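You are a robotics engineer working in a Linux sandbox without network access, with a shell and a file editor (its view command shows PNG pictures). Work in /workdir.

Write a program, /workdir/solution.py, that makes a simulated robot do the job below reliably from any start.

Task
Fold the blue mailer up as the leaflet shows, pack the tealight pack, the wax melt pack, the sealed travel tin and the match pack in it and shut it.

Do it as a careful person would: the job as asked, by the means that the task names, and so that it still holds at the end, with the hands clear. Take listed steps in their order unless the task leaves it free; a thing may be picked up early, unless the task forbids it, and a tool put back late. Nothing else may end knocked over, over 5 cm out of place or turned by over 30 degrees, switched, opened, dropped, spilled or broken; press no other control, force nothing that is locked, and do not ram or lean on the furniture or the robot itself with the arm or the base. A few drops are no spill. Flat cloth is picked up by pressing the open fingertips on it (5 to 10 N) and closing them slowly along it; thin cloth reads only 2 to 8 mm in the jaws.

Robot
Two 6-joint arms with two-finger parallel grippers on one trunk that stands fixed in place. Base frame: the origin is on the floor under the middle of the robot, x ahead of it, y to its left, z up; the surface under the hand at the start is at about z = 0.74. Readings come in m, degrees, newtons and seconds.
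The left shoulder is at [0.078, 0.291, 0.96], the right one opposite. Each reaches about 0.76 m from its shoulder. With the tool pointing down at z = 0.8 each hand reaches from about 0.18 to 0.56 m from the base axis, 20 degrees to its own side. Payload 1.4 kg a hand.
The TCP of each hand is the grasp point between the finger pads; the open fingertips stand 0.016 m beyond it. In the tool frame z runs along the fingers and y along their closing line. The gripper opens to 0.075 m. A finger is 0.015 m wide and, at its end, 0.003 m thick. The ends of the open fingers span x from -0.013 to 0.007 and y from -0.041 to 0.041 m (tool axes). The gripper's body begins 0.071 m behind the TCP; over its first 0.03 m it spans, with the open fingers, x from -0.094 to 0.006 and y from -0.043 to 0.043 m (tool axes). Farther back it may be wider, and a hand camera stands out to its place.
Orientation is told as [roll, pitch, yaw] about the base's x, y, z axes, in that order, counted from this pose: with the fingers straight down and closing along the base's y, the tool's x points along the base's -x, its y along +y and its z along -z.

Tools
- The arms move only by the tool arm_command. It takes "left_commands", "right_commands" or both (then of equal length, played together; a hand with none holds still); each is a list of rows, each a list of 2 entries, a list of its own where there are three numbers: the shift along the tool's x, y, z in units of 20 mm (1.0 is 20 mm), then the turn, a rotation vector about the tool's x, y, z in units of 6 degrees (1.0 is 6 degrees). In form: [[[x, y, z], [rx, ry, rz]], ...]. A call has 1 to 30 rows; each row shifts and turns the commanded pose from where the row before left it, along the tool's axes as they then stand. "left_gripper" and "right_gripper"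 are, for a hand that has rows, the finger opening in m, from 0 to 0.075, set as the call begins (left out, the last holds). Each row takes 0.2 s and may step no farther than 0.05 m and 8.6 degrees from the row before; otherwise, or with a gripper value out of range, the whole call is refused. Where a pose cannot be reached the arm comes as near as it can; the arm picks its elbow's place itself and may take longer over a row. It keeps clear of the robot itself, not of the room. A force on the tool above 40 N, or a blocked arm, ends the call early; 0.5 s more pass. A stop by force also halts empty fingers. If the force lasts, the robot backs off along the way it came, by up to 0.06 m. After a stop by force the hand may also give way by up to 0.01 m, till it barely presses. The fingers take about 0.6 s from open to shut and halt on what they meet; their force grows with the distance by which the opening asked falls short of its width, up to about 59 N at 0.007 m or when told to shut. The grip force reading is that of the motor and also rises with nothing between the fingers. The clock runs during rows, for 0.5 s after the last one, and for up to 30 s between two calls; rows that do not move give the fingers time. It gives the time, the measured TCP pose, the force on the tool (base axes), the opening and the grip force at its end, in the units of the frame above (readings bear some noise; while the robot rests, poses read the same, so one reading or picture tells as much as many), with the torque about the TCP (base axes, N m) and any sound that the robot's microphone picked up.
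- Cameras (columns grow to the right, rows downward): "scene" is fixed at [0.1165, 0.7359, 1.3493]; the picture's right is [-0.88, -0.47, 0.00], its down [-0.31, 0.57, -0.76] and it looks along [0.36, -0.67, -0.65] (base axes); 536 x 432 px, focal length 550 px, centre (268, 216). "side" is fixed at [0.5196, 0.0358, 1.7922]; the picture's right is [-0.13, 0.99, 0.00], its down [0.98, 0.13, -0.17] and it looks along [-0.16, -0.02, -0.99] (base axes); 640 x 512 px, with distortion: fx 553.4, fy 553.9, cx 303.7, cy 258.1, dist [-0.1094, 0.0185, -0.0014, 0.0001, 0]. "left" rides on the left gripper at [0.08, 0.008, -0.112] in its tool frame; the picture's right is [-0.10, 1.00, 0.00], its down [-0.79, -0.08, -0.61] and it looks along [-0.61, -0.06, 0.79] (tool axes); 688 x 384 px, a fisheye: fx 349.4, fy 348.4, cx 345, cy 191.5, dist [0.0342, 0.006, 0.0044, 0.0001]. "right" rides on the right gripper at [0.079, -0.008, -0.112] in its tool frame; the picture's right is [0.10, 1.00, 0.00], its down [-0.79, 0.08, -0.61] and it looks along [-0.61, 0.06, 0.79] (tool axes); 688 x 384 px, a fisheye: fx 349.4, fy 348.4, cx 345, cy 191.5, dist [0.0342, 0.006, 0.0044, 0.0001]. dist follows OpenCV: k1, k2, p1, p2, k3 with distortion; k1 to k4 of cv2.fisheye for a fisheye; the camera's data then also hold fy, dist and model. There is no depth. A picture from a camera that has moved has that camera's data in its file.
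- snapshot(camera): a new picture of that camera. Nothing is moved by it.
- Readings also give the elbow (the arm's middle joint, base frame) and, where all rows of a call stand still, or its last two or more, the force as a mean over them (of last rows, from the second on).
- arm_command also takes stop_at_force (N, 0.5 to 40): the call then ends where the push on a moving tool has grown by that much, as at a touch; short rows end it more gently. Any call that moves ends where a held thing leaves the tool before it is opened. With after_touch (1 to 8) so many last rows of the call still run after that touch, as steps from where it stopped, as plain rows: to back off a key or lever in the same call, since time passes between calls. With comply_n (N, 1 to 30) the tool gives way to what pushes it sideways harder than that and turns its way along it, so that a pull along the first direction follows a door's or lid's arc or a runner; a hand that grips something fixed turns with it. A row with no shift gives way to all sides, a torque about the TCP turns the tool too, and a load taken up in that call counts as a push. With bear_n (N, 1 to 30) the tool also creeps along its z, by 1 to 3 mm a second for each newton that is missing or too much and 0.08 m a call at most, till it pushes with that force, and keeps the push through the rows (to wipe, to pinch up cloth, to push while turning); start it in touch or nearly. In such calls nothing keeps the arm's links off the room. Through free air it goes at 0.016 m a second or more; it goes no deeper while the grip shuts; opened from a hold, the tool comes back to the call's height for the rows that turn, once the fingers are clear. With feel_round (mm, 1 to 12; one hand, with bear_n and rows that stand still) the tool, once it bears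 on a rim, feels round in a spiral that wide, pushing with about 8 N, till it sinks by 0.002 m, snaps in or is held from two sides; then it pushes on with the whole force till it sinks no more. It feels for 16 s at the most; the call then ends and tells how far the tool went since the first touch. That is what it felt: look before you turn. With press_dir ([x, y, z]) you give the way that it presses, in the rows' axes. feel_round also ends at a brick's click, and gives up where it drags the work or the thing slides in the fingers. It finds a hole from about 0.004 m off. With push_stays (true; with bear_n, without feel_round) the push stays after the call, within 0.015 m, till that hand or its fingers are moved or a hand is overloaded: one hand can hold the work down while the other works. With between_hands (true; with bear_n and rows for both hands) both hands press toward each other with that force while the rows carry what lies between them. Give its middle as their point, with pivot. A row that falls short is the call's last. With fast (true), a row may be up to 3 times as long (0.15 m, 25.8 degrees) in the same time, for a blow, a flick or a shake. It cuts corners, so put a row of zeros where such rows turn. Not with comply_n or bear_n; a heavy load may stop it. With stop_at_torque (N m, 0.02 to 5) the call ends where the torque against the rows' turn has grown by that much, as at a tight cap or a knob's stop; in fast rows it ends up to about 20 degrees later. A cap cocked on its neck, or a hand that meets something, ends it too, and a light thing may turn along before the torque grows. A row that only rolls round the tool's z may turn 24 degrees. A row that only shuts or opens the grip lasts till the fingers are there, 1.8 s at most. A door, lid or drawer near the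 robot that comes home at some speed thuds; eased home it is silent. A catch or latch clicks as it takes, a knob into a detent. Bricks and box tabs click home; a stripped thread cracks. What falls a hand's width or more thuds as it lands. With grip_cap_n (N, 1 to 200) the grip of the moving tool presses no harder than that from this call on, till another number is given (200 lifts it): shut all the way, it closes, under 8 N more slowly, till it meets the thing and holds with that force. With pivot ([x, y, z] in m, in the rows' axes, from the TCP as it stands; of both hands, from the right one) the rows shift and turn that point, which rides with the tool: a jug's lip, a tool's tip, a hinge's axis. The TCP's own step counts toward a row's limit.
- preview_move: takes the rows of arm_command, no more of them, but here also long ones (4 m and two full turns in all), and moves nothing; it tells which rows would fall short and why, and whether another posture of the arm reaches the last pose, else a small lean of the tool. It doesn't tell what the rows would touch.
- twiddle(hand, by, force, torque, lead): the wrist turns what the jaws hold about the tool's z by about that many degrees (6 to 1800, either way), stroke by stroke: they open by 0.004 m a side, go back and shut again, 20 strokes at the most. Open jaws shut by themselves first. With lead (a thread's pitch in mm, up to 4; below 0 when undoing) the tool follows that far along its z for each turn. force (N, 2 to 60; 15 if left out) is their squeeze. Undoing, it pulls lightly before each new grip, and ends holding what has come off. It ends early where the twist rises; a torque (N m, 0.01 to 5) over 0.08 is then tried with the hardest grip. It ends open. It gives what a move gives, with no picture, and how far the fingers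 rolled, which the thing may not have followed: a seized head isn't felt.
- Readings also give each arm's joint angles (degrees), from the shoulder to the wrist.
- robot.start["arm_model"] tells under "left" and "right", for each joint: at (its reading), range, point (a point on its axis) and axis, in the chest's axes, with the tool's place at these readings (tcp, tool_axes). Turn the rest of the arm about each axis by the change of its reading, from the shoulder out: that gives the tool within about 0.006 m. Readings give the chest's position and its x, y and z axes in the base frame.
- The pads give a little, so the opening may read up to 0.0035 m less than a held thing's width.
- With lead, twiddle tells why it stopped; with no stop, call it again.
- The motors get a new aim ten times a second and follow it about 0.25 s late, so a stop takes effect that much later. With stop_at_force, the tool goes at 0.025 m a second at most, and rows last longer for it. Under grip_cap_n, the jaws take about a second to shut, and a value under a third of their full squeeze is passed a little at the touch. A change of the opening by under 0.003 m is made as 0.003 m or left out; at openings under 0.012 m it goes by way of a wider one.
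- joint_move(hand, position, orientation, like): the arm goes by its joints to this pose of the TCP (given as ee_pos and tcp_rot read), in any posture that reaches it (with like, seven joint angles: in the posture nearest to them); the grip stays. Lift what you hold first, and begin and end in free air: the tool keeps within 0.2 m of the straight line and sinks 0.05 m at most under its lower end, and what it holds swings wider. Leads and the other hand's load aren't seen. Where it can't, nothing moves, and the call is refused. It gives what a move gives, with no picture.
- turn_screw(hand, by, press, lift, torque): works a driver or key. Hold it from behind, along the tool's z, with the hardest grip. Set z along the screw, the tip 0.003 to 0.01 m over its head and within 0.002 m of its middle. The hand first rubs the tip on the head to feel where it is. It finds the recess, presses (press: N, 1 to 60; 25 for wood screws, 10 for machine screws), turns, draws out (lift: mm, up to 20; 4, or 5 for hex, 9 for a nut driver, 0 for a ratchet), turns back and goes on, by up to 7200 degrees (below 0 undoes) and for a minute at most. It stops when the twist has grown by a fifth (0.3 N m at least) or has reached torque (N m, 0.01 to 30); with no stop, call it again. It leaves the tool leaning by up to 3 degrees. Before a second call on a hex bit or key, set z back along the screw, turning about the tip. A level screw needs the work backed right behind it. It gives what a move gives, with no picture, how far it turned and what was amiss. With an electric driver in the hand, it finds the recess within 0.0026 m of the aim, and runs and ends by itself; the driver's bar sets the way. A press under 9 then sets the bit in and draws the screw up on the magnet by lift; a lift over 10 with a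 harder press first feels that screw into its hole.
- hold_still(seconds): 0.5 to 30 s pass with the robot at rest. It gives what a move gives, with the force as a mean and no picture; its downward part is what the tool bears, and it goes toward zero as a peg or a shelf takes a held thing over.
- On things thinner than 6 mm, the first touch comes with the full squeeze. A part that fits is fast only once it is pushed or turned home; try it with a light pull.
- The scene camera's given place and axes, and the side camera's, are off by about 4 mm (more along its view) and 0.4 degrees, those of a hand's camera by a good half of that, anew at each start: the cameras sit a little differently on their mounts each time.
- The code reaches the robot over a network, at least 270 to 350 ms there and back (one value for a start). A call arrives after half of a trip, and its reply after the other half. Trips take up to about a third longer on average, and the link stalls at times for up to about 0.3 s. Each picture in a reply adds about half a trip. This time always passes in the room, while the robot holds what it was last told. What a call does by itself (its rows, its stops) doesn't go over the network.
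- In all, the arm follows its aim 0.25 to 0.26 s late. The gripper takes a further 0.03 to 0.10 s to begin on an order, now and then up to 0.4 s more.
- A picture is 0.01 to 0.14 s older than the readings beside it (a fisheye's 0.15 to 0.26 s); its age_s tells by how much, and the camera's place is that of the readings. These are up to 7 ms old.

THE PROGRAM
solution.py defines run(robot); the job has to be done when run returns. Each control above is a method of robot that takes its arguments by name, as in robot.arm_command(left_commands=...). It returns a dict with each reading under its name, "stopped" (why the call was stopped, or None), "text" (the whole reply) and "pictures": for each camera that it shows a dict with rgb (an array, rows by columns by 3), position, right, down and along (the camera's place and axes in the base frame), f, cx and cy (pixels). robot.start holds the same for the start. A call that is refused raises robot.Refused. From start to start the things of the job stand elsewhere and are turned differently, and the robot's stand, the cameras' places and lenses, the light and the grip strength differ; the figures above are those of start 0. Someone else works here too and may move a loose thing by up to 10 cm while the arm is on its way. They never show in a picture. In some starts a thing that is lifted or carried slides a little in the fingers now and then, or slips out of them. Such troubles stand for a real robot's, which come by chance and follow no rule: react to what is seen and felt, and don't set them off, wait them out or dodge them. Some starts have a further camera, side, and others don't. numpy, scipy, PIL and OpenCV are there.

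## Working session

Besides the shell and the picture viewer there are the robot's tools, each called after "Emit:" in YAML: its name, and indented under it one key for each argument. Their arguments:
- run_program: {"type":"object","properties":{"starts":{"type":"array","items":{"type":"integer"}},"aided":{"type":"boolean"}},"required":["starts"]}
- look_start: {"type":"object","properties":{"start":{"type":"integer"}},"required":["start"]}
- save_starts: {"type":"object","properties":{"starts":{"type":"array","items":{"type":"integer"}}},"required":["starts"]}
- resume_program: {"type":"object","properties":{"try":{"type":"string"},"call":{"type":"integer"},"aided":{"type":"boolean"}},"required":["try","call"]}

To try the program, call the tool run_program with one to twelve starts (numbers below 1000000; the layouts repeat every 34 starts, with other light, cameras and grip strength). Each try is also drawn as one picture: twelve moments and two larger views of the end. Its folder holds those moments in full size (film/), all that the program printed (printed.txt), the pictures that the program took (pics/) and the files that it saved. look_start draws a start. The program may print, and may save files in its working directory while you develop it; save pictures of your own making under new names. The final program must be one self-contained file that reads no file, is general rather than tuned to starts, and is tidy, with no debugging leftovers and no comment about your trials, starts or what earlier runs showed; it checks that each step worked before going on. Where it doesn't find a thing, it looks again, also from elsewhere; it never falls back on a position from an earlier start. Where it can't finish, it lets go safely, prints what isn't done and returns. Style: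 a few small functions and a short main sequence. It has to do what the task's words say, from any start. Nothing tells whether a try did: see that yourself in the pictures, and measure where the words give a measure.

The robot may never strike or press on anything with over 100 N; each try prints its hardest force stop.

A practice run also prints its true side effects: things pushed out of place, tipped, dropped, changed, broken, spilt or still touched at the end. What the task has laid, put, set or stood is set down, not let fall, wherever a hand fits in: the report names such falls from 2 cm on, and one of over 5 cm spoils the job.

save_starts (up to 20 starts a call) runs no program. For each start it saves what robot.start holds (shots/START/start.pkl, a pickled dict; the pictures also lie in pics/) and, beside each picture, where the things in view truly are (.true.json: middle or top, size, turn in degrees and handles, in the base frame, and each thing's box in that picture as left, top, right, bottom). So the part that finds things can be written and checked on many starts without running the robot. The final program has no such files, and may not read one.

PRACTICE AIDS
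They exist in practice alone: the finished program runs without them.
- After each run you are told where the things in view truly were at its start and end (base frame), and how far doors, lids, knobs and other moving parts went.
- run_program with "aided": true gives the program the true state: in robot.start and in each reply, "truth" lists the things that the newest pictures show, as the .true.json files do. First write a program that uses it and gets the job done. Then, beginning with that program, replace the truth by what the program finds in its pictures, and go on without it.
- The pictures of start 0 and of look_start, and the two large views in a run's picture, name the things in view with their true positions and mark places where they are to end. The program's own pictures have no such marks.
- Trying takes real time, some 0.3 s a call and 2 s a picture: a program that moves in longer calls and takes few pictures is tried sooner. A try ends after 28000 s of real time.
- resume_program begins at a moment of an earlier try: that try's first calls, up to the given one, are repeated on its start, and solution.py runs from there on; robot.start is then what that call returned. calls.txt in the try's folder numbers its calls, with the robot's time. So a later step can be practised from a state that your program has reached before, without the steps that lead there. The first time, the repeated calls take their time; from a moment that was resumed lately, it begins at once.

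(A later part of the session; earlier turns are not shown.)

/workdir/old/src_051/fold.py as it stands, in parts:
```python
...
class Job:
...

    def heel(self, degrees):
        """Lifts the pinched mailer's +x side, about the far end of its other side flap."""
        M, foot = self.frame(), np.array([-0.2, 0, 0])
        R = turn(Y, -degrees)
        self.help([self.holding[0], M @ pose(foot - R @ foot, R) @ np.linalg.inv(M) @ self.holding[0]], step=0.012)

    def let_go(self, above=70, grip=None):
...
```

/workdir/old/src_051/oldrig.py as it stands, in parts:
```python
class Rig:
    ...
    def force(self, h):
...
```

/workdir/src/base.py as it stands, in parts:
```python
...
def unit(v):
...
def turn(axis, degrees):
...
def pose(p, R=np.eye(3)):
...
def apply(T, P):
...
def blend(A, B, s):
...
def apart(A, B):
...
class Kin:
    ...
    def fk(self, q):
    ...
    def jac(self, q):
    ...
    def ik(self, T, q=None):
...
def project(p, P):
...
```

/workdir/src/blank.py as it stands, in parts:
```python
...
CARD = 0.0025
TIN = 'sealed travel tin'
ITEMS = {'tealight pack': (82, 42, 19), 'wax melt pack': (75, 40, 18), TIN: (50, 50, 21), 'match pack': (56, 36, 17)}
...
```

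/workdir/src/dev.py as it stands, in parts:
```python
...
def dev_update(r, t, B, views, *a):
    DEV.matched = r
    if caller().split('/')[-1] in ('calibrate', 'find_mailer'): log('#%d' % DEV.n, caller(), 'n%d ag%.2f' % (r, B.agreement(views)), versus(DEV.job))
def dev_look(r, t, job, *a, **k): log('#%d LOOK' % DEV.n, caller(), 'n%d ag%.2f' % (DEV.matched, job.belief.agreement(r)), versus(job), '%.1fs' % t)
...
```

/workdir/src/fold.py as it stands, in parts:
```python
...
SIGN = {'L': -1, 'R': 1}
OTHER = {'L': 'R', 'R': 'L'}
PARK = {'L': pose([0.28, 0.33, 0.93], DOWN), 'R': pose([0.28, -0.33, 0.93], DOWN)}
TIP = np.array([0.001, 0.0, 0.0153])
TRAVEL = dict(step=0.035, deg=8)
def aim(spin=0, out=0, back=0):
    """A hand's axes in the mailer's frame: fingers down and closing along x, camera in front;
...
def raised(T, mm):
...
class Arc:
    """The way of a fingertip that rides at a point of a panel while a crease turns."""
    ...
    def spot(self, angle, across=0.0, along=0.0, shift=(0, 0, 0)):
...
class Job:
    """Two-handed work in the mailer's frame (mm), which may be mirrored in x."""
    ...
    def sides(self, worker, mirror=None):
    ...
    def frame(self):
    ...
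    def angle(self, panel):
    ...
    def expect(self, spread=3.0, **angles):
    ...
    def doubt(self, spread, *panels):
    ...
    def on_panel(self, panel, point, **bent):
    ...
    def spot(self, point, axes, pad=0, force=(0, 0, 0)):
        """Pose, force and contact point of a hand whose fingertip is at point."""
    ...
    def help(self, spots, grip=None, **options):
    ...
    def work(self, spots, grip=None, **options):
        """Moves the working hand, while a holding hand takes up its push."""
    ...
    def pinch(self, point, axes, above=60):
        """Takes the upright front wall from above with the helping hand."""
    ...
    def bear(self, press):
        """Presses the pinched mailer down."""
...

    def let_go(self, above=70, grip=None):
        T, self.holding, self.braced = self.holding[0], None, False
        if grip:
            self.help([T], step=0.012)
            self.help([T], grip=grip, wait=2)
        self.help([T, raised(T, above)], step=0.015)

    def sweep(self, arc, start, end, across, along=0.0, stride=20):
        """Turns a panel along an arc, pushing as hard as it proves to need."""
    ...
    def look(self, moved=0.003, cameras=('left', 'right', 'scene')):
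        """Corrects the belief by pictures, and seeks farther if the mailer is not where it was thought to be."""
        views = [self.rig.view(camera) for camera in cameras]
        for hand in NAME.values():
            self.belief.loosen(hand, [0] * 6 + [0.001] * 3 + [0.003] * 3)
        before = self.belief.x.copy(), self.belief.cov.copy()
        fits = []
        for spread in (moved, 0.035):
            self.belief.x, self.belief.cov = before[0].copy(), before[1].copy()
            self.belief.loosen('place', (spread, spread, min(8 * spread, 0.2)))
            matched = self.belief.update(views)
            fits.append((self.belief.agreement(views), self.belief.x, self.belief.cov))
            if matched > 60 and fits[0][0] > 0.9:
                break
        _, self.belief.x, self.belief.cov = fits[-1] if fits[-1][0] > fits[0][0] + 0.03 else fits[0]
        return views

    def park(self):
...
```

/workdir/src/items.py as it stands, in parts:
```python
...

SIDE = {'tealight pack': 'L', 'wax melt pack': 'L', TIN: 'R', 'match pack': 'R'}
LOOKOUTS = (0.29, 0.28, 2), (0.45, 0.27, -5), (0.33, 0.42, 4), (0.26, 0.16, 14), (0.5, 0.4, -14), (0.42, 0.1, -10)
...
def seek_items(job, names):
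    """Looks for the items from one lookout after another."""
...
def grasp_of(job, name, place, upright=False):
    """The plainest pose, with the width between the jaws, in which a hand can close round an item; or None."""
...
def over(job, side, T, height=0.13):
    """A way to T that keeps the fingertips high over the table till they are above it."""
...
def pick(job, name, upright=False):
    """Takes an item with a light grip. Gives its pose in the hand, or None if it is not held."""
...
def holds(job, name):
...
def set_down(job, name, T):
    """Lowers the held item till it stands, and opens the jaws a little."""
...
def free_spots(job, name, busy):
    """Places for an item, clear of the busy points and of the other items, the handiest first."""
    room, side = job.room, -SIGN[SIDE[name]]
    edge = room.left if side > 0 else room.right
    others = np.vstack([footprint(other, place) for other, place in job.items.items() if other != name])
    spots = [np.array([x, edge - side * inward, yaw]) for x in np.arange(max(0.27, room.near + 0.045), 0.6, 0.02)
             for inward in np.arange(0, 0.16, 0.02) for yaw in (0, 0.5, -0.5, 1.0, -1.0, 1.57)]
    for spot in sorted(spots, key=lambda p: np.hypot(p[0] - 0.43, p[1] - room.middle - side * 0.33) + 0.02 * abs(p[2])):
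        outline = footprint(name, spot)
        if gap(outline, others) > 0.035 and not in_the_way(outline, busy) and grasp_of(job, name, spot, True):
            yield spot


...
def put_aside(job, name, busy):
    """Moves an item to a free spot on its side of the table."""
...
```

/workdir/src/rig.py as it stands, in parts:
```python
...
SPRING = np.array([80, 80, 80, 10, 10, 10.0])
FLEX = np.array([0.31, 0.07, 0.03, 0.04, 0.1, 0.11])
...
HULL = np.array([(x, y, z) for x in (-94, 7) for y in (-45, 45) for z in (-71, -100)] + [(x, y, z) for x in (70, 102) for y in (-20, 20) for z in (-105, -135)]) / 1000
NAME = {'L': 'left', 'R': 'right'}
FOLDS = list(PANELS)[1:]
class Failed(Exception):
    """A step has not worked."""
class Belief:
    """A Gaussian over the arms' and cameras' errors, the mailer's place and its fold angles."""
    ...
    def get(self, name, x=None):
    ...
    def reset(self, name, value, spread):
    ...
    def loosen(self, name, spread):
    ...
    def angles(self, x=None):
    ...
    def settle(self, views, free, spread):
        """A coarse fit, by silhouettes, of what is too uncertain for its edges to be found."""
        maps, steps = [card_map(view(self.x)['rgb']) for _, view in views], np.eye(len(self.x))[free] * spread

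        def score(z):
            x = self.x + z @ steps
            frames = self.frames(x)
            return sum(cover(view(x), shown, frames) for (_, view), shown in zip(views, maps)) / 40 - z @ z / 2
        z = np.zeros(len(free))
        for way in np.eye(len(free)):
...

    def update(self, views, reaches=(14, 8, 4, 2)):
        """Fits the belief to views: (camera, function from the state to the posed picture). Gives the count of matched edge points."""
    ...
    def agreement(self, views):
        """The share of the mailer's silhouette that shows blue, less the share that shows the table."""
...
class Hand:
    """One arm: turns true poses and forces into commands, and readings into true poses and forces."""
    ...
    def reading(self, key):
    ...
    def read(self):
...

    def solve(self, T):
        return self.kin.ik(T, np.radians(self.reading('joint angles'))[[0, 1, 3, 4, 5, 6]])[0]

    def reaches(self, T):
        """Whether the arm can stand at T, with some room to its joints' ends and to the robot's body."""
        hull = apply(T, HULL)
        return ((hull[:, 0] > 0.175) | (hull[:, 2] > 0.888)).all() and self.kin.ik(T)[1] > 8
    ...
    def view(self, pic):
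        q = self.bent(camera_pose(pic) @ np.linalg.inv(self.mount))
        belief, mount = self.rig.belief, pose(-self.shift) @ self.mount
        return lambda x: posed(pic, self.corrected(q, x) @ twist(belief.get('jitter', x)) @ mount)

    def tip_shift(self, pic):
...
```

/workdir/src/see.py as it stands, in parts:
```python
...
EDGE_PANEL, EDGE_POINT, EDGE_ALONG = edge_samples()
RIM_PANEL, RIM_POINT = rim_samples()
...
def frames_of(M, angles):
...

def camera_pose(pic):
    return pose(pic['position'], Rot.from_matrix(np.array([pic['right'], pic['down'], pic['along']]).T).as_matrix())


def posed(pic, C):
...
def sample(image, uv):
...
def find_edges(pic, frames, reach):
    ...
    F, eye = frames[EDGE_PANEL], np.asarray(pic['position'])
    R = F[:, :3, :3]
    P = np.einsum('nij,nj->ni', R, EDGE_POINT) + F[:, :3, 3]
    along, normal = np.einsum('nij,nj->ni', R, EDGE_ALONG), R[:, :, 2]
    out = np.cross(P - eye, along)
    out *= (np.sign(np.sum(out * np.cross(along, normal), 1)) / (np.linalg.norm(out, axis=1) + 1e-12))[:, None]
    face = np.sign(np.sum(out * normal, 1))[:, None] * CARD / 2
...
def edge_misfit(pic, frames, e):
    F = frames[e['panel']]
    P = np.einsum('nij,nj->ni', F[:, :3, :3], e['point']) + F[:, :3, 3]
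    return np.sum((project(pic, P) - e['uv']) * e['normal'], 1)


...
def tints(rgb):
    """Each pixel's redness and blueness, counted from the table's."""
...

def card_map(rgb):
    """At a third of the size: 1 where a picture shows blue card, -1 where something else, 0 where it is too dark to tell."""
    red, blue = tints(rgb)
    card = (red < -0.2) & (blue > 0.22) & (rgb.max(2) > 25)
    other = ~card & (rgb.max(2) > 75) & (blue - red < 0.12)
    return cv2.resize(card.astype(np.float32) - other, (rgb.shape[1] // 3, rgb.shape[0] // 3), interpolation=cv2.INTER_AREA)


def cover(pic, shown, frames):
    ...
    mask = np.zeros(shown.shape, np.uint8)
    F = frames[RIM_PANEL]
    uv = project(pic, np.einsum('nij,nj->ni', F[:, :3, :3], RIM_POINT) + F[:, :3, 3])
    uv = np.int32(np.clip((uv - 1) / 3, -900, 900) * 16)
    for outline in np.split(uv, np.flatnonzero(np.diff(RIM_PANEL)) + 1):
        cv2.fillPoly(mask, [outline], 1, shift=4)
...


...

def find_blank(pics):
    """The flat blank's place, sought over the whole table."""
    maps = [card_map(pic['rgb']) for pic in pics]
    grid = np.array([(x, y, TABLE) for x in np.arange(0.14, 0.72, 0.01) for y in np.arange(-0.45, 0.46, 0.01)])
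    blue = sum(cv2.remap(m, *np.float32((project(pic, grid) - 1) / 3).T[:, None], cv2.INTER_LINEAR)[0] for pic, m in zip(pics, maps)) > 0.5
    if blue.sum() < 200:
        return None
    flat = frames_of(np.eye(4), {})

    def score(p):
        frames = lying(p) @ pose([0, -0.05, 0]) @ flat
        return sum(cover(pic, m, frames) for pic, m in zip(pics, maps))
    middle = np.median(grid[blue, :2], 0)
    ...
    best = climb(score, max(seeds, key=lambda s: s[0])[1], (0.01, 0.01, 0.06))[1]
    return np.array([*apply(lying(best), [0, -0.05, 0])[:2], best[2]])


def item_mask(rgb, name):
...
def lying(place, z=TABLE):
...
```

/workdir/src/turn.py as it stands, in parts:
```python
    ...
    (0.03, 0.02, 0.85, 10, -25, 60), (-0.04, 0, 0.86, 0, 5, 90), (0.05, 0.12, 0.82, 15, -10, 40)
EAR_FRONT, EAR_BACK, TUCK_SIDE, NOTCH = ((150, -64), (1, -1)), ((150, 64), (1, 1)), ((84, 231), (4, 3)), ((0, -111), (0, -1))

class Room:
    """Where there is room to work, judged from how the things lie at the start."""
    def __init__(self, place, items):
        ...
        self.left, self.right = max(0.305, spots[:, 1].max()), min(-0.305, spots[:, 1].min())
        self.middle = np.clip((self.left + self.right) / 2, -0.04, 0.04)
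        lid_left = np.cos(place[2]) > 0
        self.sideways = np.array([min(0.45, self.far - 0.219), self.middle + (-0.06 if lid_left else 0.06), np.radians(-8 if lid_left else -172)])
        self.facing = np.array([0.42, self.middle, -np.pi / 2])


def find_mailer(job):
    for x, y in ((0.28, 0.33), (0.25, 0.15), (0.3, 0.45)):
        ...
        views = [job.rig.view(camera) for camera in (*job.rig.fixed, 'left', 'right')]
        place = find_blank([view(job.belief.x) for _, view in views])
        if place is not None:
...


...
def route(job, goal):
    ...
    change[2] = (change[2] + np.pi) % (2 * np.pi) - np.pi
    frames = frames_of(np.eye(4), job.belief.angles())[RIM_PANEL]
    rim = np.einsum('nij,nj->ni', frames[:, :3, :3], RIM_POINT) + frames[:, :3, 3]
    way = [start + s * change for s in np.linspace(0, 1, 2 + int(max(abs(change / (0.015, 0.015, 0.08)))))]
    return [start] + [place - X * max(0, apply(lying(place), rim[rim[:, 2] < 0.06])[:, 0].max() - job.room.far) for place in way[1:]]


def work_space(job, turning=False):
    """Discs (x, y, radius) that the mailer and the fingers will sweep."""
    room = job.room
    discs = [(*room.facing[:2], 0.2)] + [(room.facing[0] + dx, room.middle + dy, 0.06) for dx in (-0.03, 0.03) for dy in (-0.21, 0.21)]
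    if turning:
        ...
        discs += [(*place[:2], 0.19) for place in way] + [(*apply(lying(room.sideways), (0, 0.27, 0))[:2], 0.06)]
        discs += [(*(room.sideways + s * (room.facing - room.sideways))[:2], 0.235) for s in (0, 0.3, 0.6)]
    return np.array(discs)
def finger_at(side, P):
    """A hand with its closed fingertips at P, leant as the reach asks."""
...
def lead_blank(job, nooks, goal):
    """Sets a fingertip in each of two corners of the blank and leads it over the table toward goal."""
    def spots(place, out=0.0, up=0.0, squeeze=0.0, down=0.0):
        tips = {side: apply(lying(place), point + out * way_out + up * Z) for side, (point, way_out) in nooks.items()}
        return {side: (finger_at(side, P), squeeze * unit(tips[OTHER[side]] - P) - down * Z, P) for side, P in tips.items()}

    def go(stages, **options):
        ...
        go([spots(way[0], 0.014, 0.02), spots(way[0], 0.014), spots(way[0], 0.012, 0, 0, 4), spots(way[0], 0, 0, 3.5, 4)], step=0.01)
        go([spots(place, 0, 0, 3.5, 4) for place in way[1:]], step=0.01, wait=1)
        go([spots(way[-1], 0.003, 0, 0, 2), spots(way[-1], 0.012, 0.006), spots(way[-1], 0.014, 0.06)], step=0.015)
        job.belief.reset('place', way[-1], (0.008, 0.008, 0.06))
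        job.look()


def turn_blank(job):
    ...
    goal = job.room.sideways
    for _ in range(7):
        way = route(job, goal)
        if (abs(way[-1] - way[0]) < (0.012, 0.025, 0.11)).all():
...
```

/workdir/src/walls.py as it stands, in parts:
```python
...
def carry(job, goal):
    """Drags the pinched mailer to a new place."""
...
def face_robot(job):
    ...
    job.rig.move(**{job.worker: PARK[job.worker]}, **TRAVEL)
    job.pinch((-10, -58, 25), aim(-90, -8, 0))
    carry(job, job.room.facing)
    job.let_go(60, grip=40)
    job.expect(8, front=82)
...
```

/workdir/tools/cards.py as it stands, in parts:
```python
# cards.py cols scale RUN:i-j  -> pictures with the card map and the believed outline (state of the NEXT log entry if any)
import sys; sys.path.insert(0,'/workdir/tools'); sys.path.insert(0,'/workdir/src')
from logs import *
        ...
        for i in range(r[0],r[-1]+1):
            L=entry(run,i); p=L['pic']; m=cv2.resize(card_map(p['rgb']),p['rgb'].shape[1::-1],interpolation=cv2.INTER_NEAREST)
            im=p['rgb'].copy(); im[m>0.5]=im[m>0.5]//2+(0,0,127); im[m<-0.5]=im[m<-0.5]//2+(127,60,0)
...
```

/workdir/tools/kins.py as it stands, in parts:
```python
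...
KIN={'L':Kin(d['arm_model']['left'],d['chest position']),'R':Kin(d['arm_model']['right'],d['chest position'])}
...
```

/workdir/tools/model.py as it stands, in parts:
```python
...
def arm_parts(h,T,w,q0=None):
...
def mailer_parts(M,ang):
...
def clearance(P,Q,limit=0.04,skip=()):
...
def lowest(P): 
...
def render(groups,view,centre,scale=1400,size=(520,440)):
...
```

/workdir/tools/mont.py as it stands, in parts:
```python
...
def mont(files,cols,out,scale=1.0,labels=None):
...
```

View /workdir/view/a.png

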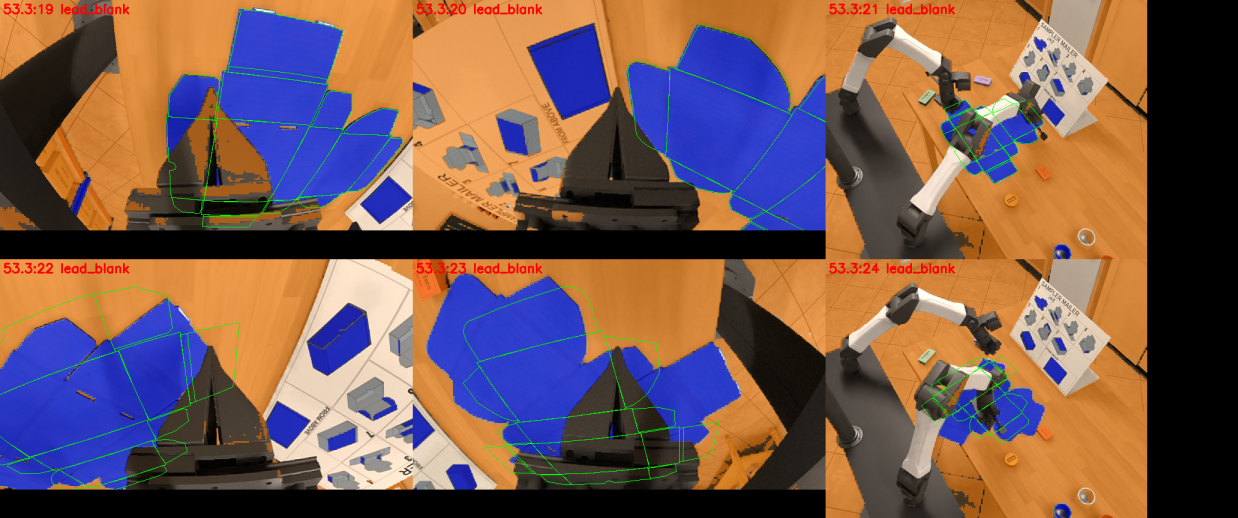

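```bash
cd /workdir; python3 - <<'P'
def sub(f,*pairs):
    s=open(f).read()
    for a,b in zip(pairs[::2],pairs[1::2]):
        assert s.count(a)==1,(f,a,s.count(a)); s=s.replace(a,b)
    open(f,'w').write(s)
open('tools/ed.py','w').write('''def sub(f,*pairs):
    f='/workdir/src/'+f+'.py' if '/' not in f else f; s=open(f).read()
    for a,b in zip(pairs[::2],pairs[1::2]):
        assert s.count(a)==1,(f,a,s.count(a)); s=s.replace(a,b)
    open(f,'w').write(s)
''')
sub('src/see.py','''def card_map(rgb):
    """At a third of the size: 1 where a picture shows blue card, -1 where something else, 0 where it is too dark to tell."""
    red, blue = tints(rgb)
    card = (red < -0.2) & (blue > 0.22) & (rgb.max(2) > 25)
    other = ~card & (rgb.max(2) > 75) & (blue - red < 0.12)
    return cv2.resize(card.astype(np.float32) - other, (rgb.shape[1] // 3, rgb.shape[0] // 3), interpolation=cv2.INTER_AREA)
''','''def card_map(pic):
    """At a third of the size: 1 where a picture shows blue card, -1 where it shows the table, 0 where there is no telling."""
    rgb = pic['rgb']
    red, blue = tints(rgb)
    other = np.float32((rgb.max(2) > 75) & (blue - red < 0.12))
    for finger in pic.get('fingers', ()):
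        cv2.fillConvexPoly(other, cv2.convexHull(np.int32(finger)), 0)
    card = (red < -0.2) & (blue > 0.22) & (rgb.max(2) > 25)
    return cv2.resize(card - other, (rgb.shape[1] // 3, rgb.shape[0] // 3), interpolation=cv2.INTER_AREA)
''','''    F = frames[RIM_PANEL]
    uv = project(pic, np.einsum('nij,nj->ni', F[:, :3, :3], RIM_POINT) + F[:, :3, 3])
    uv = np.int32(np.clip((uv - 1) / 3, -900, 900) * 16)
''','''    uv = np.int32(np.clip((project(pic, carried(frames[RIM_PANEL], RIM_POINT)) - 1) / 3, -900, 900) * 16)
''','''    F = frames[e['panel']]
    P = np.einsum('nij,nj->ni', F[:, :3, :3], e['point']) + F[:, :3, 3]
    return np.sum((project(pic, P) - e['uv']) * e['normal'], 1)''','''    return np.sum((project(pic, carried(frames[e['panel']], e['point'])) - e['uv']) * e['normal'], 1)''',
'''    R = F[:, :3, :3]
    P = np.einsum('nij,nj->ni', R, EDGE_POINT) + F[:, :3, 3]
    along, normal = np.einsum('nij,nj->ni', R, EDGE_ALONG), R[:, :, 2]
''','''    P, along, normal = carried(F, EDGE_POINT), carried(F, EDGE_ALONG) - F[:, :3, 3], F[:, :3, 2]
''','''def camera_pose(pic):''','''def carried(frames, points):
    return np.einsum('nij,nj->ni', frames[:, :3, :3], points) + frames[:, :3, 3]


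def camera_pose(pic):''',
'''def find_blank(pics):
    """The flat blank's place, sought over the whole table."""
    maps = [card_map(pic['rgb']) for pic in pics]''','''def find_mailer(pics, angles):
    """The mailer's place, sought over the whole table."""
    maps = [card_map(pic) for pic in pics]''',
'''    if blue.sum() < 200:
        return None
    flat = frames_of(np.eye(4), {})

    def score(p):
        frames = lying(p) @ pose([0, -0.05, 0]) @ flat
''','''    if blue.sum() < 120:
        return None
    shape = frames_of(np.eye(4), angles)
    centre = carried(shape[RIM_PANEL], RIM_POINT).mean(0) * (1, 1, 0)

    def score(p):
        frames = lying(p) @ pose(-centre) @ shape
''',"apply(lying(best), [0, -0.05, 0])","apply(lying(best), -centre)")
sub('src/rig.py',"[card_map(view(self.x)['rgb']) for _, view in views]","[card_map(view(self.x)) for _, view in views]",
"maps = [card_map(pic['rgb']) for pic in pics]","maps = [card_map(pic) for pic in pics]",
'''    def solve(self, T):
        return self.kin.ik(T, np.radians(self.reading('joint angles'))[[0, 1, 3, 4, 5, 6]])[0]
''','''    def solve(self, T):
        q, room = self.kin.ik(T, np.radians(self.reading('joint angles'))[[0, 1, 3, 4, 5, 6]])
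        if room < -20 and apart(self.kin.fk(q)[0], T)[0] > 0.004:
            raise Failed('the %s hand cannot reach that far' % self.name)
        return q
''',
'''        belief, mount = self.rig.belief, pose(-self.shift) @ self.mount
''','''        belief, mount = self.rig.belief, pose(-self.shift) @ self.mount
        pic = dict(pic, fingers=[project(posed(pic, mount), (FINGER + (0, self.opening() / 2, 0)) * (1, s, 1) / 1000) for s in (-1, 1)])
''',
"NAME = {","FINGER = np.array([(x, y, z) for z, slant, thick in ((17, -7, 3), (-30, -52, 17), (-75, -94, 32)) for x in (slant, 8) for y in (-1, thick)])\nNAME = {")
sub('src/fold.py','''        before = self.belief.x.copy(), self.belief.cov.copy()
        fits = []
        for spread in (moved, 0.035):
            self.belief.x, self.belief.cov = before[0].copy(), before[1].copy()
            self.belief.loosen('place', (spread, spread, min(8 * spread, 0.2)))
            matched = self.belief.update(views)
            fits.append((self.belief.agreement(views), self.belief.x, self.belief.cov))
            if matched > 60 and fits[0][0] > 0.9:
                break
        _, self.belief.x, self.belief.cov = fits[-1] if fits[-1][0] > fits[0][0] + 0.03 else fits[0]
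        return views
''','''        belief, fits = self.belief, []
        before = belief.x, belief.cov
        for spread in (moved, 0.035, 0.015):
            belief.x, belief.cov = before[0].copy(), before[1].copy()
            if len(fits) == 2:
                place = find_mailer([view(belief.x) for _, view in views], belief.angles())
                belief.reset('place', belief.get('place') if place is None else place, 0.001)
            belief.loosen('place', (spread, spread, min(8 * spread, 0.2)))
            matched = belief.update(views)
            fits.append((belief.agreement(views) - 0.03 * len(fits), belief.x, belief.cov))
            if matched > 60 and fits[-1][0] > 0.88:
                break
        agreement, belief.x, belief.cov = max(fits, key=lambda fit: fit[0])
        if agreement < 0.7:
            raise Failed('the mailer does not look as it should')
        return views
''',
'''    def let_go(self''','''    def heel(self, degrees):
        """Lifts the pinched mailer's +x side, about the far end of its other side flap."""
        M, foot, R = self.frame(), -0.2 * X, turn(Y, -degrees)
        self.help([self.holding[0], M @ pose(foot - R @ foot, R) @ np.linalg.inv(M) @ self.holding[0]], step=0.012)

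    def let_go(self''')
sub('src/items.py',"room.middle - side * 0.33","side * 0.33")
sub('src/turn.py','''        self.middle = np.clip((self.left + self.right) / 2, -0.04, 0.04)
''','',"self.middle + (-0.06 if lid_left else 0.06)","-0.06 if lid_left else 0.06",'''        self.facing = np.array([0.42, self.middle, -np.pi / 2])
''','','def find_mailer(job)','def seek_mailer(job)',"    find_mailer(job)","    seek_mailer(job)","find_blank([view(job.belief.x) for _, view in views])","find_mailer([view(job.belief.x) for _, view in views], {})",
'''    frames = frames_of(np.eye(4), job.belief.angles())[RIM_PANEL]
    rim = np.einsum('nij,nj->ni', frames[:, :3, :3], RIM_POINT) + frames[:, :3, 3]
''','''    rim = carried(frames_of(np.eye(4), job.belief.angles())[RIM_PANEL], RIM_POINT)
''',
"[(*room.facing[:2], 0.2)] + [(room.facing[0] + dx, room.middle + dy, 0.06)","[(*FACING[:2], 0.2)] + [(FACING[0] + dx, dy, 0.06)","(room.facing - room.sideways)","(FACING - room.sideways)",
"EAR_FRONT, EAR_BACK, TUCK","FACING = np.array([0.42, 0, -np.pi / 2])\nEAR_FRONT, EAR_BACK, TUCK",
'''    def spots(place, out=0.0, up=0.0, squeeze=0.0, down=0.0):
        tips = {side: apply(lying(place), point + out * way_out + up * Z) for side, (point, way_out) in nooks.items()}
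        return {side: (finger_at(side, P), squeeze * unit(tips[OTHER[side]] - P) - down * Z, P) for side, P in tips.items()}
''','''    def tips(place, out=0.0, up=0.0):
        return {side: apply(lying(place), point + out * way_out + up * Z) for side, (point, way_out) in nooks.items()}

    def spots(place, out=0.0, up=0.0, squeeze=0.0, down=0.0, coming=None):
        at = tips(place, out, up)
        drag = {side: 0 if coming is None else 0.6 * down * unit(P - tips(coming)[side]) for side, P in at.items()}
        return {side: (finger_at(side, P), squeeze * unit(at[OTHER[side]] - P) - down * Z + drag[side], P) for side, P in at.items()}
''',
'''        go([spots(place, 0, 0, 3.5, 4) for place in way[1:]], step=0.01, wait=1)
        go([spots(way[-1], 0.003, 0, 0, 2), spots(way[-1], 0.012, 0.006), spots(way[-1], 0.014, 0.06)], step=0.015)
        job.belief.reset('place', way[-1], (0.008, 0.008, 0.06))
        job.look()
''','''        for k in range(0, len(way) - 1, 4):
            end = way[k:k + 5][-1]
            go([spots(place, 0, 0, 3, 3.5, coming) for coming, place in zip(way[k:], way[k + 1:k + 5])], step=0.01)
            if max(np.linalg.norm(apply(job.rig.hands[side].true(), TIP) - P) for side, P in tips(end).items()) > 0.03:
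                break
        go([spots(end, 0.003, 0, 0, 2), spots(end, 0.012, 0.006), spots(end, 0.014, 0.06)], step=0.015)
        job.belief.reset('place', end, (0.008, 0.008, 0.06))
        job.look()
''',"range(7):\n        way = route","range(9):\n        way = route")
sub('src/walls.py','''    job.pinch((-10, -58, 25), aim(-90, -8, 0))
    carry(job, job.room.facing)
''','''    grasps = [((x, -58, 25), aim(-90, out, back)) for x, out, back in ((-30, -20, 0), (-10, -8, 0), (-45, -30, 0), (-45, -30, 10), (0, 0, 0))]
    job.pinch(*next((g for g in grasps if job.rig.hands[job.helper].reaches(job.spot(*g)[0])), grasps[0]))
    carry(job, FACING)
''')
sub('src/dev.py',"'find_mailer'","'seek_mailer'")
sub('tools/cards.py',"card_map(p['rgb'])","card_map(p)")
P
cat > src/sides.py <<'P'
from walls import *

GRASP = (-50, -58, 25), aim(-90, -30, 0)


def stand_by(job, side):
    s = 1 if side == job.worker else -1
    job.rig.move(**{side: job.spot((170 * s, -40, 110), aim(60 * s, 30 * s, 0))}, **TRAVEL)


def hand_over(job, worker):
    """Sets one hand to work, while the other holds the mailer down by its front wall."""
    if job.holding and job.worker == worker:
        return
    if job.holding:
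        job.let_go(70, grip=40)
    job.sides(worker)
    stand_by(job, worker)
    job.pinch(*GRASP)
    job.bear(10)


def fold_ear(job, ear):
    if ear == 'fear':
        arc, start = Arc(job, ear, (132, -72, -5), aim(90, 32, 0)), -25
    else:
        lean = (0, 30, 90), (43, 40, 36), (-10, -30, -20)
        arc, start = Arc(job, ear, (134, 74, -5), lambda a: aim(*(np.interp(a, (10, 60, 100), v) for v in lean)), back=86), -50
    job.work([arc.spot(start, shift=(45, 0, 50)), arc.spot(start)], grip=0, **TRAVEL)
    job.sweep(arc, start, 145, 2, stride=60)
    job.work([arc.spot(a) for a in (120, 90, 60)] + [arc.spot(60, shift=(45, 0, 50))], step=0.02)
    job.expect(25, **{ear: 78})
    job.look()


def fold_ears(job):
    for worker in (job.worker, job.helper):
        for ear in ('bear', 'fear'):
            for _ in range(2):
                if job.belief.angles()[ear + worker] < 55:
                    hand_over(job, worker)
                    fold_ear(job, ear)
            if job.belief.angles()[ear + worker] < 55:
                raise Failed('an ear does not stay in')


def right_back(job):
    """Stands the back wall upright by pressing its ear down."""
    axes = aim(90, 22, -15)
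    top, low = job.on_panel('bear', (135, 104, 1)), job.on_panel('bear', (135, 104, 1), back=93)
    job.work([job.spot(top + (30, 0, 50), axes), job.spot(top + 15 * Z, axes)], grip=0, **TRAVEL)
    job.work([job.spot(top, axes), job.spot(low, axes, force=-2.5 * Z)], step=0.008, wait=1)
    job.work([job.spot(top + 15 * Z, axes), job.spot(top + (30, 0, 50), axes)], step=0.015)
    job.expect(4, back=85)
    job.doubt(4, 'lid')


def side_spot(job, x, z, lean, pad=0, force=(0, 0)):
    return job.spot((x, -15, z), aim(0, lean, np.interp(lean, (0, 30, 45), (-28, -25, 0))), pad, (force[0], 0, force[1]))


def roll_side(job):
    """Lifts a side flap from below, and rolls it over the ears between the open jaws."""
    def under(outer, roll, reach, lean, pad, force):
        return side_spot(job, *job.on_panel('inner', (reach, 0, -2), outer=outer, top=roll, inner=roll)[::2], lean, pad, force)
    job.work([side_spot(job, 265, 50, 45)], grip=0, **TRAVEL)
    job.heel(12)
    job.rig.move(**{job.worker: [side_spot(job, x, 10, 45) for x in (240, 185)]})
    job.bear(16)
    job.work([under(20, 4, 192, 45, 0, (-2, 1.5)), under(40, 7, 192, 45, 0, (-2, 1.5))], step=0.015)
    stages = (55, 10, 194, 42, (-2, 1)), (80, 14, 194, 35, (-2, 0)), (90, 25, 192, 30, (-2, -1)), (90, 37, 190, 28, (-1, -2))
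    job.work([under(*stage, 23, force) for *stage, force in stages], grip=46, step=0.015)
    job.work([side_spot(job, *stage, 23, (0, -3)) for stage in ((55, 63, 28), (53, 50, 15), (52, 38, 5), (52, 30, 0))], step=0.008)
    job.work([side_spot(job, 79, 24, 0, 0, (0, -2))], grip=32, step=0.004)
    job.work([side_spot(job, 80, 14, 0, 0, (0, -4))], step=0.006)


def latch_side(job):
    """Squeezes the double wall shut and pushes it down till its tabs click into the base. Tells whether they did."""
    clicks = job.rig.clicks
    job.work([side_spot(job, 88, 12, 0)], grip=0, wait=4)
    for opening, down in ((7, 18), (7, 26), (8.5, 20)):
        if job.rig.clicks < clicks + 2:
            job.work([side_spot(job, 90, 16, 0)], grip=opening, wait=1)
            job.work([side_spot(job, 90, 12, 0, 0, (0, -down))], step=0.008, wait=1)
    job.work([side_spot(job, 90, 12, 0)], step=0.008)
    job.work([side_spot(job, 90, 12, 0)], grip=35, wait=2)
    job.work([side_spot(job, 90, 80, 0), side_spot(job, 120, 110, 10)])
    return job.rig.clicks >= clicks + 2


def fold_sides(job):
    for worker in (job.worker, job.helper):
        if worker in job.latched:
            continue
        hand_over(job, worker)
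        if not job.latched:
            right_back(job)
        roll_side(job)
        if not latch_side(job):
            raise Failed('a side wall does not click home')
        job.latched.add(worker)
        job.expect(1, outer=90, top=80, inner=99, fear=90, bear=90, front=90, back=89)
        job.look()
    job.let_go(70, grip=40)
P
cat > src/pack.py <<'P'
from sides import *

BERTHS = {'tealight pack': (-32, -25, 10), 'wax melt pack': (-34, 30, -15), TIN: (44, -23, 10), 'match pack': (43, 32, -15)}


def berth(job, name, held):
    """The hand's pose that sets an item down at its place in the mailer, leant away from the nearer wall."""
    x, y, lean = BERTHS[name]
    M, (_, width, _) = job.belief.place(), ITEMS[name]
    R = M[:3, :3] @ aim(90 * SIGN[SIDE[name]], 0, lean)
    foot = apply(M, np.array([x, y, CARD * 1000 + width / 2 * np.sin(np.radians(abs(lean)))]) / 1000)
    return pose(foot - R @ held[:3, 3], R)


def in_mailer(job, name):
    """Whether the hand's camera shows the item's colour on the mailer's floor."""
    pic = job.rig.view(NAME[SIDE[name]])[1](job.belief.x)
    floor = np.array([(x, y, 15) for x in range(-76, 77, 4) for y in range(-52, 57, 4)]) / 1000
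    return sample(item_mask(pic['rgb'], name), project(pic, apply(job.belief.place(), floor))[None]).sum() > 20


def pack_item(job, name):
    side = SIDE[name]
    hand = job.rig.hands[side]
    held = pick(job, name, upright=True)
    if held is None:
        if grasp_of(job, name, job.items[name], True) is None:
            put_aside(job, name, work_space(job))
        return False
    start, goal = hand.true(), berth(job, name, held)
    beside = pose(job.belief.place()[:3, :3] @ ((SIGN[side] * 150 - BERTHS[name][0]) / 1000 * X)) @ goal
    job.rig.move(**{side: [raised(start, 30), raised(beside, 30), raised(beside, 80), raised(goal, 80)]}, step=0.025, deg=7)
    if holds(job, name):
        job.look(0.006, (NAME[side], 'scene'))
        goal = berth(job, name, held)
        job.rig.move(**{side: [raised(goal, 80), raised(goal, 25)]}, step=0.012)
    if holds(job, name):
        set_down(job, name, goal)
    job.rig.move(**{side: goal @ pose(-0.09 * Z)}, step=0.012, grip_cap_n=200)
    job.rig.send({}, grip={side: 75}, wait=2)
    if in_mailer(job, name):
        return True
    seek_items(job, [name])
    return False


def pack_items(job):
    for name in ITEMS:
        side = SIDE[name]
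        for _ in range(4):
            if name not in job.packed:
                job.rig.move(**{OTHER[side]: over(job, OTHER[side], PARK[OTHER[side]])}, **TRAVEL)
                if pack_item(job, name):
                    job.packed.add(name)
        if name not in job.packed:
            raise Failed('the %s does not get into the mailer' % name)
    job.park()
    job.look(0.008)
P
cat > src/lid.py <<'P'
from pack import *

SIDE_ON = 70


def clamp_lid(job):
    """The helping hand takes the lid and its flat wing from the side."""
    axes = aim(-90, -SIDE_ON, 0)
    job.help([job.spot(job.on_panel('lid', (-67, 150, 1)) - 85 * axes[:, 2], axes)], grip=50, **TRAVEL)
    job.look(0.008)
    job.help([job.spot(job.on_panel('lid', (-67, 150, 1)), axes)])
    job.expect(lid=0)
    job.holding, job.braced = job.spot(job.on_panel('lid', (-67, 150, 1)), axes), True
    job.help([job.holding], grip=0, wait=3)
    job.bear(7)


def swing(job, arc, force, end, stride=20):
    """Sweeps a flap of the lid round with the front finger."""
    job.work([arc.spot(-38, shift=(60, 0, 15))], grip=62, **TRAVEL)
    job.look()
    job.work([arc.spot(-38), arc.spot(-20)])
    job.sweep(arc, -15, end, force, stride=stride)


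def release(job, arc, start, rest):
    job.work([arc.spot(start)], grip=62, wait=1)
    job.work([arc.spot(a) for a in np.linspace(start, rest - 12, 4)[1:]] + [arc.spot(rest - 12, shift=-70 * arc.axes[:, 2])], step=0.015)
    job.expect(10, **{arc.crease: rest})
    job.look()


def fold_tuck(job):
    arc = Arc(job, 'tuck', (35, 270, -1), aim(90, 58, 0), pad=(6, 31))
    swing(job, arc, 5, 110, 15)
    release(job, arc, 100, 62)


def fold_wing(job):
    """Sweeps a wing round and squeezes it onto the lid."""
    arc = Arc(job, 'wing', (118, 164, -2), aim(90, SIDE_ON, 0), pad=31)
    swing(job, arc, 3.5, 130)
    job.work([job.spot(arc.at(132) * (1, 0, 1) + (0, 57, 0), arc.axes)], grip=0, wait=3)
    release(job, arc, 135, 90)


def take_tuck(job):
    """The working hand takes the tuck flap, and the hand that held the lid becomes the worker."""
    clamp, job.holding = job.holding[0], None
    job.sides(job.helper)
    axes = turn(X, job.angle('tuck')) @ aim(-90, -40, 0)
    point = job.on_panel('tuck', (15, 250, 1))
    job.help([job.spot(point - 70 * axes[:, 2] - side * X, axes) for side in (100, 0)], grip=36, **TRAVEL)
    job.help([job.spot(point, axes)], step=0.015)
    job.help([job.spot(point, axes)], grip=0, wait=3)
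    job.work([clamp], grip=62, wait=2)
    job.work([clamp @ pose(-0.085 * Z)])
    job.holding = job.spot(point, axes)
    job.bear(7)


def fold_flaps(job):
    job.sides('R')
    clamp_lid(job)
    fold_tuck(job)
    fold_wing(job)
    take_tuck(job)
    fold_wing(job)
    T, job.holding, job.braced = job.holding[0], None, False
    job.help([T], step=0.012)
    job.help([T], grip=36, wait=2)
    job.help([T @ pose(-0.07 * Z), job.spot((-200, -40, 170), aim(-60, -30, 0))], deg=8)


def shut_lid(job):
    """Brings the lid down with its tuck flap wedged between the open jaws, then presses it home."""
    axes, opening = aim(90, 35, 0), 45

    def wedge(lid, tuck, back=0, down=0, above=0):
        front = job.on_panel('tuck', (0, 268, -1), lid=lid, tuck=tuck)
        return job.spot(front + above * Z, turn(X, max(0, lid + tuck / 2 - 90)) @ axes, (4, opening / 2), (0, back, -down))

    def top(lid, down=0, above=0):
        return job.spot(job.on_panel('lid', (0, 195, -1), lid=lid) + above * Z, axes, (4, -32), -down * Z)
    job.work([job.spot((150, 50, 215), axes), wedge(job.angle('lid'), job.angle('tuck'), above=28)], grip=opening, **TRAVEL)
    job.look()
    lid, tuck = job.angle('lid'), job.angle('tuck')
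    job.work([wedge(lid, tuck, above=10), wedge(lid, tuck, 0, 1), wedge(lid + 5, 85, 0, 4), wedge(15, 108, 1.5, 5)], step=0.008)
    for stage in ((30, 110, 1, 4.5), (45, 110, 0, 3.5), (56, 110, 0, 3), (64, 110, 0, 3), (71, 108, 0, 3)):
        job.work([wedge(*stage)], step=0.006)
    job.work([top(72, 3)], grip=64, step=0.008)
    job.work([top(80, 3), top(90, 4), top(90, 12)], step=0.008, wait=10)
    job.work([top(90), top(80), top(60), top(60, 0, 80)], step=0.008)
    job.expect(12, lid=88, tuck=90, wingL=90, wingR=90)
    job.park()
    job.look(0.008, ('left', 'right', *job.rig.fixed))
    if job.angle('lid') < 84:
        raise Failed('the lid does not stay shut')
P
python3 - <<'P'
import sys; sys.path.insert(0,'/workdir/tools')
from ed import sub
sub('fold',"self.items, self.room = {}, None","self.items, self.room, self.latched, self.packed = {}, None, set(), set()")
sub('main',"from walls import","from lid import","raise_front, face_robot","raise_front, face_robot, fold_ears, fold_sides, pack_items, fold_flaps, shut_lid")
P
cat > tools/dry.py <<'P'
"""Dry run of the steps with ideal arms: prints clearances per move.  usage: from dry import *; job=make(x,y,yaw,**angles); step(job)"""
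import sys; sys.path.insert(0,'/workdir/tools')
from model import *
import inspect, fold, items, pack
from lid import *
SHOW=[]
def commanded(h,sp):
    T=sp[0]; K=KIN[h]; q,m=K.ik(T); tau=K.jac(q)[1].T@sum(np.r_[F,np.cross(P-T[:3,3],F)] for F,P in zip(sp[1::2],sp[2::2])); s=tau/SPRING
    return K.fk(q+(1+FLEX)*s/max(1,np.degrees(abs(s).max())/13))[0], np.degrees(abs(s).max())
def bodygap(P):
    v=np.vstack([v for n,v in P if n not in('upper','fore')]); a,b=v[:,0]-.16,v[:,2]-.875
    return round(1000*np.where((a>0)|(b>0),np.hypot(np.maximum(a,0),np.maximum(b,0)),np.maximum(a,b)).min())
class DryHand:
    def __init__(s,h,T): s.h=h; s.kin=KIN[h]; s.sp=(T,np.zeros(3),T[:3,3]); s.w=75; s.name=NAME[h]; s.item=0
    def true(s): return s.sp[0]
    def push(s): return s.sp[1]
    def opening(s): return max(s.w,s.item)
    reaches=Hand.reaches
class Dry:
    def __init__(s,x,y,yaw,**ang):
        s.belief=Belief(); s.belief.reset('place',[x,y,np.radians(yaw)],0.001); s.on=True; s.quiet=False; s.worst={}; s.n=0; s.draw=set(); s.views=((0,35),(90,5),(0,89)); s.clicks=0; s.fixed=[]
        for k,v in ang.items(): s.belief.reset(k,v,1)
        s.hands={h:DryHand(h,PARK[h]) for h in 'LR'}
    def mailer(s): return mailer_parts(s.belief.place(),s.belief.angles())
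    def move(s,grip=None,**o):
        paths={h:o[h] if isinstance(o[h],list) else [o[h]] for h in 'LR' if h in o}
        paths={h:[a if isinstance(a,tuple) else (a,np.zeros(3),a[:3,3]) for a in p] for h,p in paths.items()}
        for h,w in (grip or {}).items(): s.hands[h].w=w
        s.n+=1; worst={}
        fr=[f for f in inspect.stack()[1:] if f.function not in('work','help','hold','let_go','sweep','pinch','bear','heel','go')][0]
        if fr.function=='latch_side': s.clicks+=0.6
        def note(k,v,tag=''):
            if k not in worst or v<worst[k][0]: worst[k]=(v,tag)
        for i in range(max([len(p) for p in paths.values()]+[0])):
            A={h:s.hands[h].sp for h in 'LR'}; B={h:paths[h][min(i,len(paths[h])-1)] if h in paths else A[h] for h in 'LR'}
            g=[apart(A[h][0],B[h][0]) for h in 'LR']; k=int(max(1,*[np.ceil(max(d/0.03,a/20)) for d,a in g]))
            for j in range(k):
                t=(j+1)/k
                for h in 'LR': s.hands[h].sp=(blend(A[h][0],B[h][0],t),A[h][1]*(1-t)+B[h][1]*t,A[h][2]*(1-t)+B[h][2]*t,*B[h][3:])
                if not s.on: continue
                G=s.mailer(); P={};C={}
                for h in 'LR':
                    H=s.hands[h]; w=H.opening()/1000; P[h],q,m=arm_parts(h,H.sp[0],w); C[h]=P[h]
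                    if np.abs(H.sp[1]).max()>0:
                        c,sprung=commanded(h,H.sp); C[h],q,m2=arm_parts(h,c,w); m=min(m,m2); note(h+' spring',-round(sprung))
                    if h in paths:
                        note(h+' ik',round(m),'@%d'%i); note(h+' body',bodygap(C[h])); note(h+' low',*lowest(P[h]))
                    for d,a,b in ([] if s.quiet else clearance(P[h],G,0.012)):
                        if h in paths: note(h+' '+b+(':f' if a[:2] in('f+','f-') else ':'+a),d,'@%d'%i)
                for nm,Q in (('LR',P),('cmdLR',C)):
                    for d,a,b in clearance(Q["L"],Q["R"],0.05)[:1]: note(nm,d,a+'/'+b+'@%d'%i)
        lim={'ik':15,'body':30,'low':28,'spring':-9}
        o=' '.join('%s=%s%s'%(k,v,t and '('+t+')') for k,(v,t) in sorted(worst.items()) if v<lim.get(k[2:],99))
        if s.quiet:
            for k,(v,t) in worst.items():
                k=k.split()[-1]
                if k in('ik','body','cmdLR') and v<s.worst.get((fr.function,k),(99,))[0]: s.worst[fr.function,k]=(v,fr.lineno)
        elif s.on: print('%2d %s:%d'%(s.n,fr.function,fr.lineno),o)
        if s.n in s.draw: s.show()
        if -s.n in s.draw: s.show(True)
    def report(s,lim=dict(ik=8,body=12,cmdLR=22)):
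        return ' '.join('%s:%d.%s=%d'%(f,l,k,v) for (f,k),(v,l) in s.worst.items() if v<lim[k])
    def send(s,paths,grip=None,**o):
        for h,w in (grip or {}).items(): s.hands[h].w=w
    def view(s,c): return None
    def show(s,cmd=False):
        G=[(s.mailer(),(230,150,70))]+[(arm_parts(h,commanded(h,s.hands[h].sp)[0] if cmd else s.hands[h].sp[0],s.hands[h].opening()/1000)[0],c) for h,c in (('L',(90,200,90)),('R',(90,90,230)))]
        SHOW.extend(render(G,v,s.belief.place()[:3,3]+[0,0,0.1],1100) for v in s.views)
def _look(job,*a,**k):
    if job.angle('lid')==7: job.expect(lid=9)
Job.look=_look
items.note_items=lambda job,views,names,*a:list(names)
def _holds(job,name): job.rig.hands[SIDE[name]].item=ITEMS[name][1]; return True
def _in(job,name): job.rig.hands[SIDE[name]].item=0; return True
items.holds=pack.holds=_holds; pack.in_mailer=_in
def make(x,y,yaw,far=0.7,**ang):
    job=Job(Dry(x,y,yaw,**ang)); job.items=dict(zip(ITEMS,map(np.array,([.43,.31,0],[.53,.31,1.57],[.43,-.31,0],[.33,-.3,0.5]))))
    job.room=Room(np.array([x,y,np.radians(yaw)]),job.items); job.room.far=far; return job
def out(cols=3,sc=0.8):
    if SHOW: mont(SHOW,cols,'/workdir/view/a.png',sc)
P
cat > /tmp/d1.py <<'P'
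import sys; sys.path.insert(0,'/workdir/tools')
from dry import *
for x,y,yaw in eval(sys.argv[1]):
    job=make(x,y,yaw,far=x+0.219); job.rig.quiet=True
    for step in (raise_back,raise_front,face_robot): step(job)
    print(x,y,yaw,job.rig.report(),flush=True)
P
(python3 /tmp/d1.py "[(0.335,0.06,188),(0.335,0.035,182),(0.335,0.085,194),(0.46,0.085,182),(0.46,0.035,194),(0.4,0.06,188)]" &
python3 /tmp/d1.py "[(0.335,-0.06,-8),(0.46,-0.085,-14),(0.46,-0.035,-2),(0.45,-0.06,-8)]"; wait)
```

```text
0.335 0.06 188 raise_front:77.cmdLR=21
0.335 -0.06 -8 raise_front:77.cmdLR=21
0.335 0.035 182 raise_front:77.cmdLR=20
0.46 -0.085 -14 crack_lid:8.ik=-99 push_back_wall:26.ik=-99 raise_front:74.ik=-99 raise_front:76.cmdLR=15 face_robot:101.ik=-99
0.335 0.085 194 
0.46 -0.035 -2 crack_lid:9.ik=-99 raise_front:76.ik=-99 raise_front:76.cmdLR=5
0.46 0.085 182 slip_under_front:65.ik=-99 raise_front:74.ik=-99 raise_front:76.cmdLR=1 face_robot:101.ik=-99
0.45 -0.06 -8 raise_front:76.cmdLR=18
0.46 0.035 194 crack_lid:9.ik=-99 push_back_wall:26.ik=-99 raise_front:76.cmdLR=20
0.4 0.06 188 
```

```bash
cd /workdir; (python3 /tmp/d1.py "[(x,y,a) for x in (0.38,0.4) for y in (0.04,0.08) for a in (182,194)]" &
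python3 /tmp/d1.py "[(x,y,a) for x in (0.42,0.43) for y in (0.04,0.08) for a in (182,194)]"; wait) | sort
cat > /tmp/d2.py <<'P'
import sys; sys.path.insert(0,'/workdir/tools')
from dry import *
for x,y,yaw in eval(sys.argv[1]):
    job=make(x,y,yaw,front=82,back=82,lid=-10); job.rig.quiet=True
    for step in (fold_ears,fold_sides,pack_items,fold_flaps,shut_lid): step(job)
    print(x,y,yaw,job.rig.report(),flush=True)
P
(python3 /tmp/d2.py "[(0.42,0,-90),(0.405,0.015,-95),(0.405,-0.015,-95)]" & python3 /tmp/d2.py "[(0.435,0.015,-95),(0.435,-0.015,-95),(0.44,0,-90)]"; wait)
```

```text
0.38 0.04 182 raise_front:76.cmdLR=21
0.38 0.04 194 
0.38 0.08 182 
0.38 0.08 194 
0.4 0.04 182 raise_front:77.cmdLR=21
0.4 0.04 194 push_back_wall:26.ik=3
0.4 0.08 182 
0.4 0.08 194 
0.42 0.04 182 
0.42 0.04 194 push_back_wall:26.ik=-99
0.42 0.08 182 slip_under_front:65.ik=5 raise_front:76.cmdLR=21
0.42 0.08 194 push_back_wall:26.ik=-1
0.43 0.04 182 
0.43 0.04 194 push_back_wall:26.ik=-99
0.43 0.08 182 slip_under_front:65.ik=1 raise_front:74.ik=-99 raise_front:76.cmdLR=19 face_robot:101.ik=-99
0.43 0.08 194 push_back_wall:26.ik=-99 raise_front:76.cmdLR=20
0.42 0 -90 come_over:58.ik=-1 pack_item:39.ik=3
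0.435 0.015 -95 come_over:58.ik=-99 pack_item:39.ik=-5 swing:20.ik=-99 release:28.ik=5 shut_lid:85.ik=2
0.405 0.015 -95 latch_side:85.body=7 come_over:58.ik=4 swing:20.ik=-5 release:28.ik=6
0.435 -0.015 -95 come_over:58.ik=-99 pack_item:39.ik=-99 swing:20.ik=-99 shut_lid:85.ik=-99
0.405 -0.015 -95 latch_side:85.body=5 come_over:58.ik=-1 pack_item:39.ik=3
0.44 0 -90 come_over:58.ik=-99 pack_item:39.ik=-99 shut_lid:85.ik=7
```

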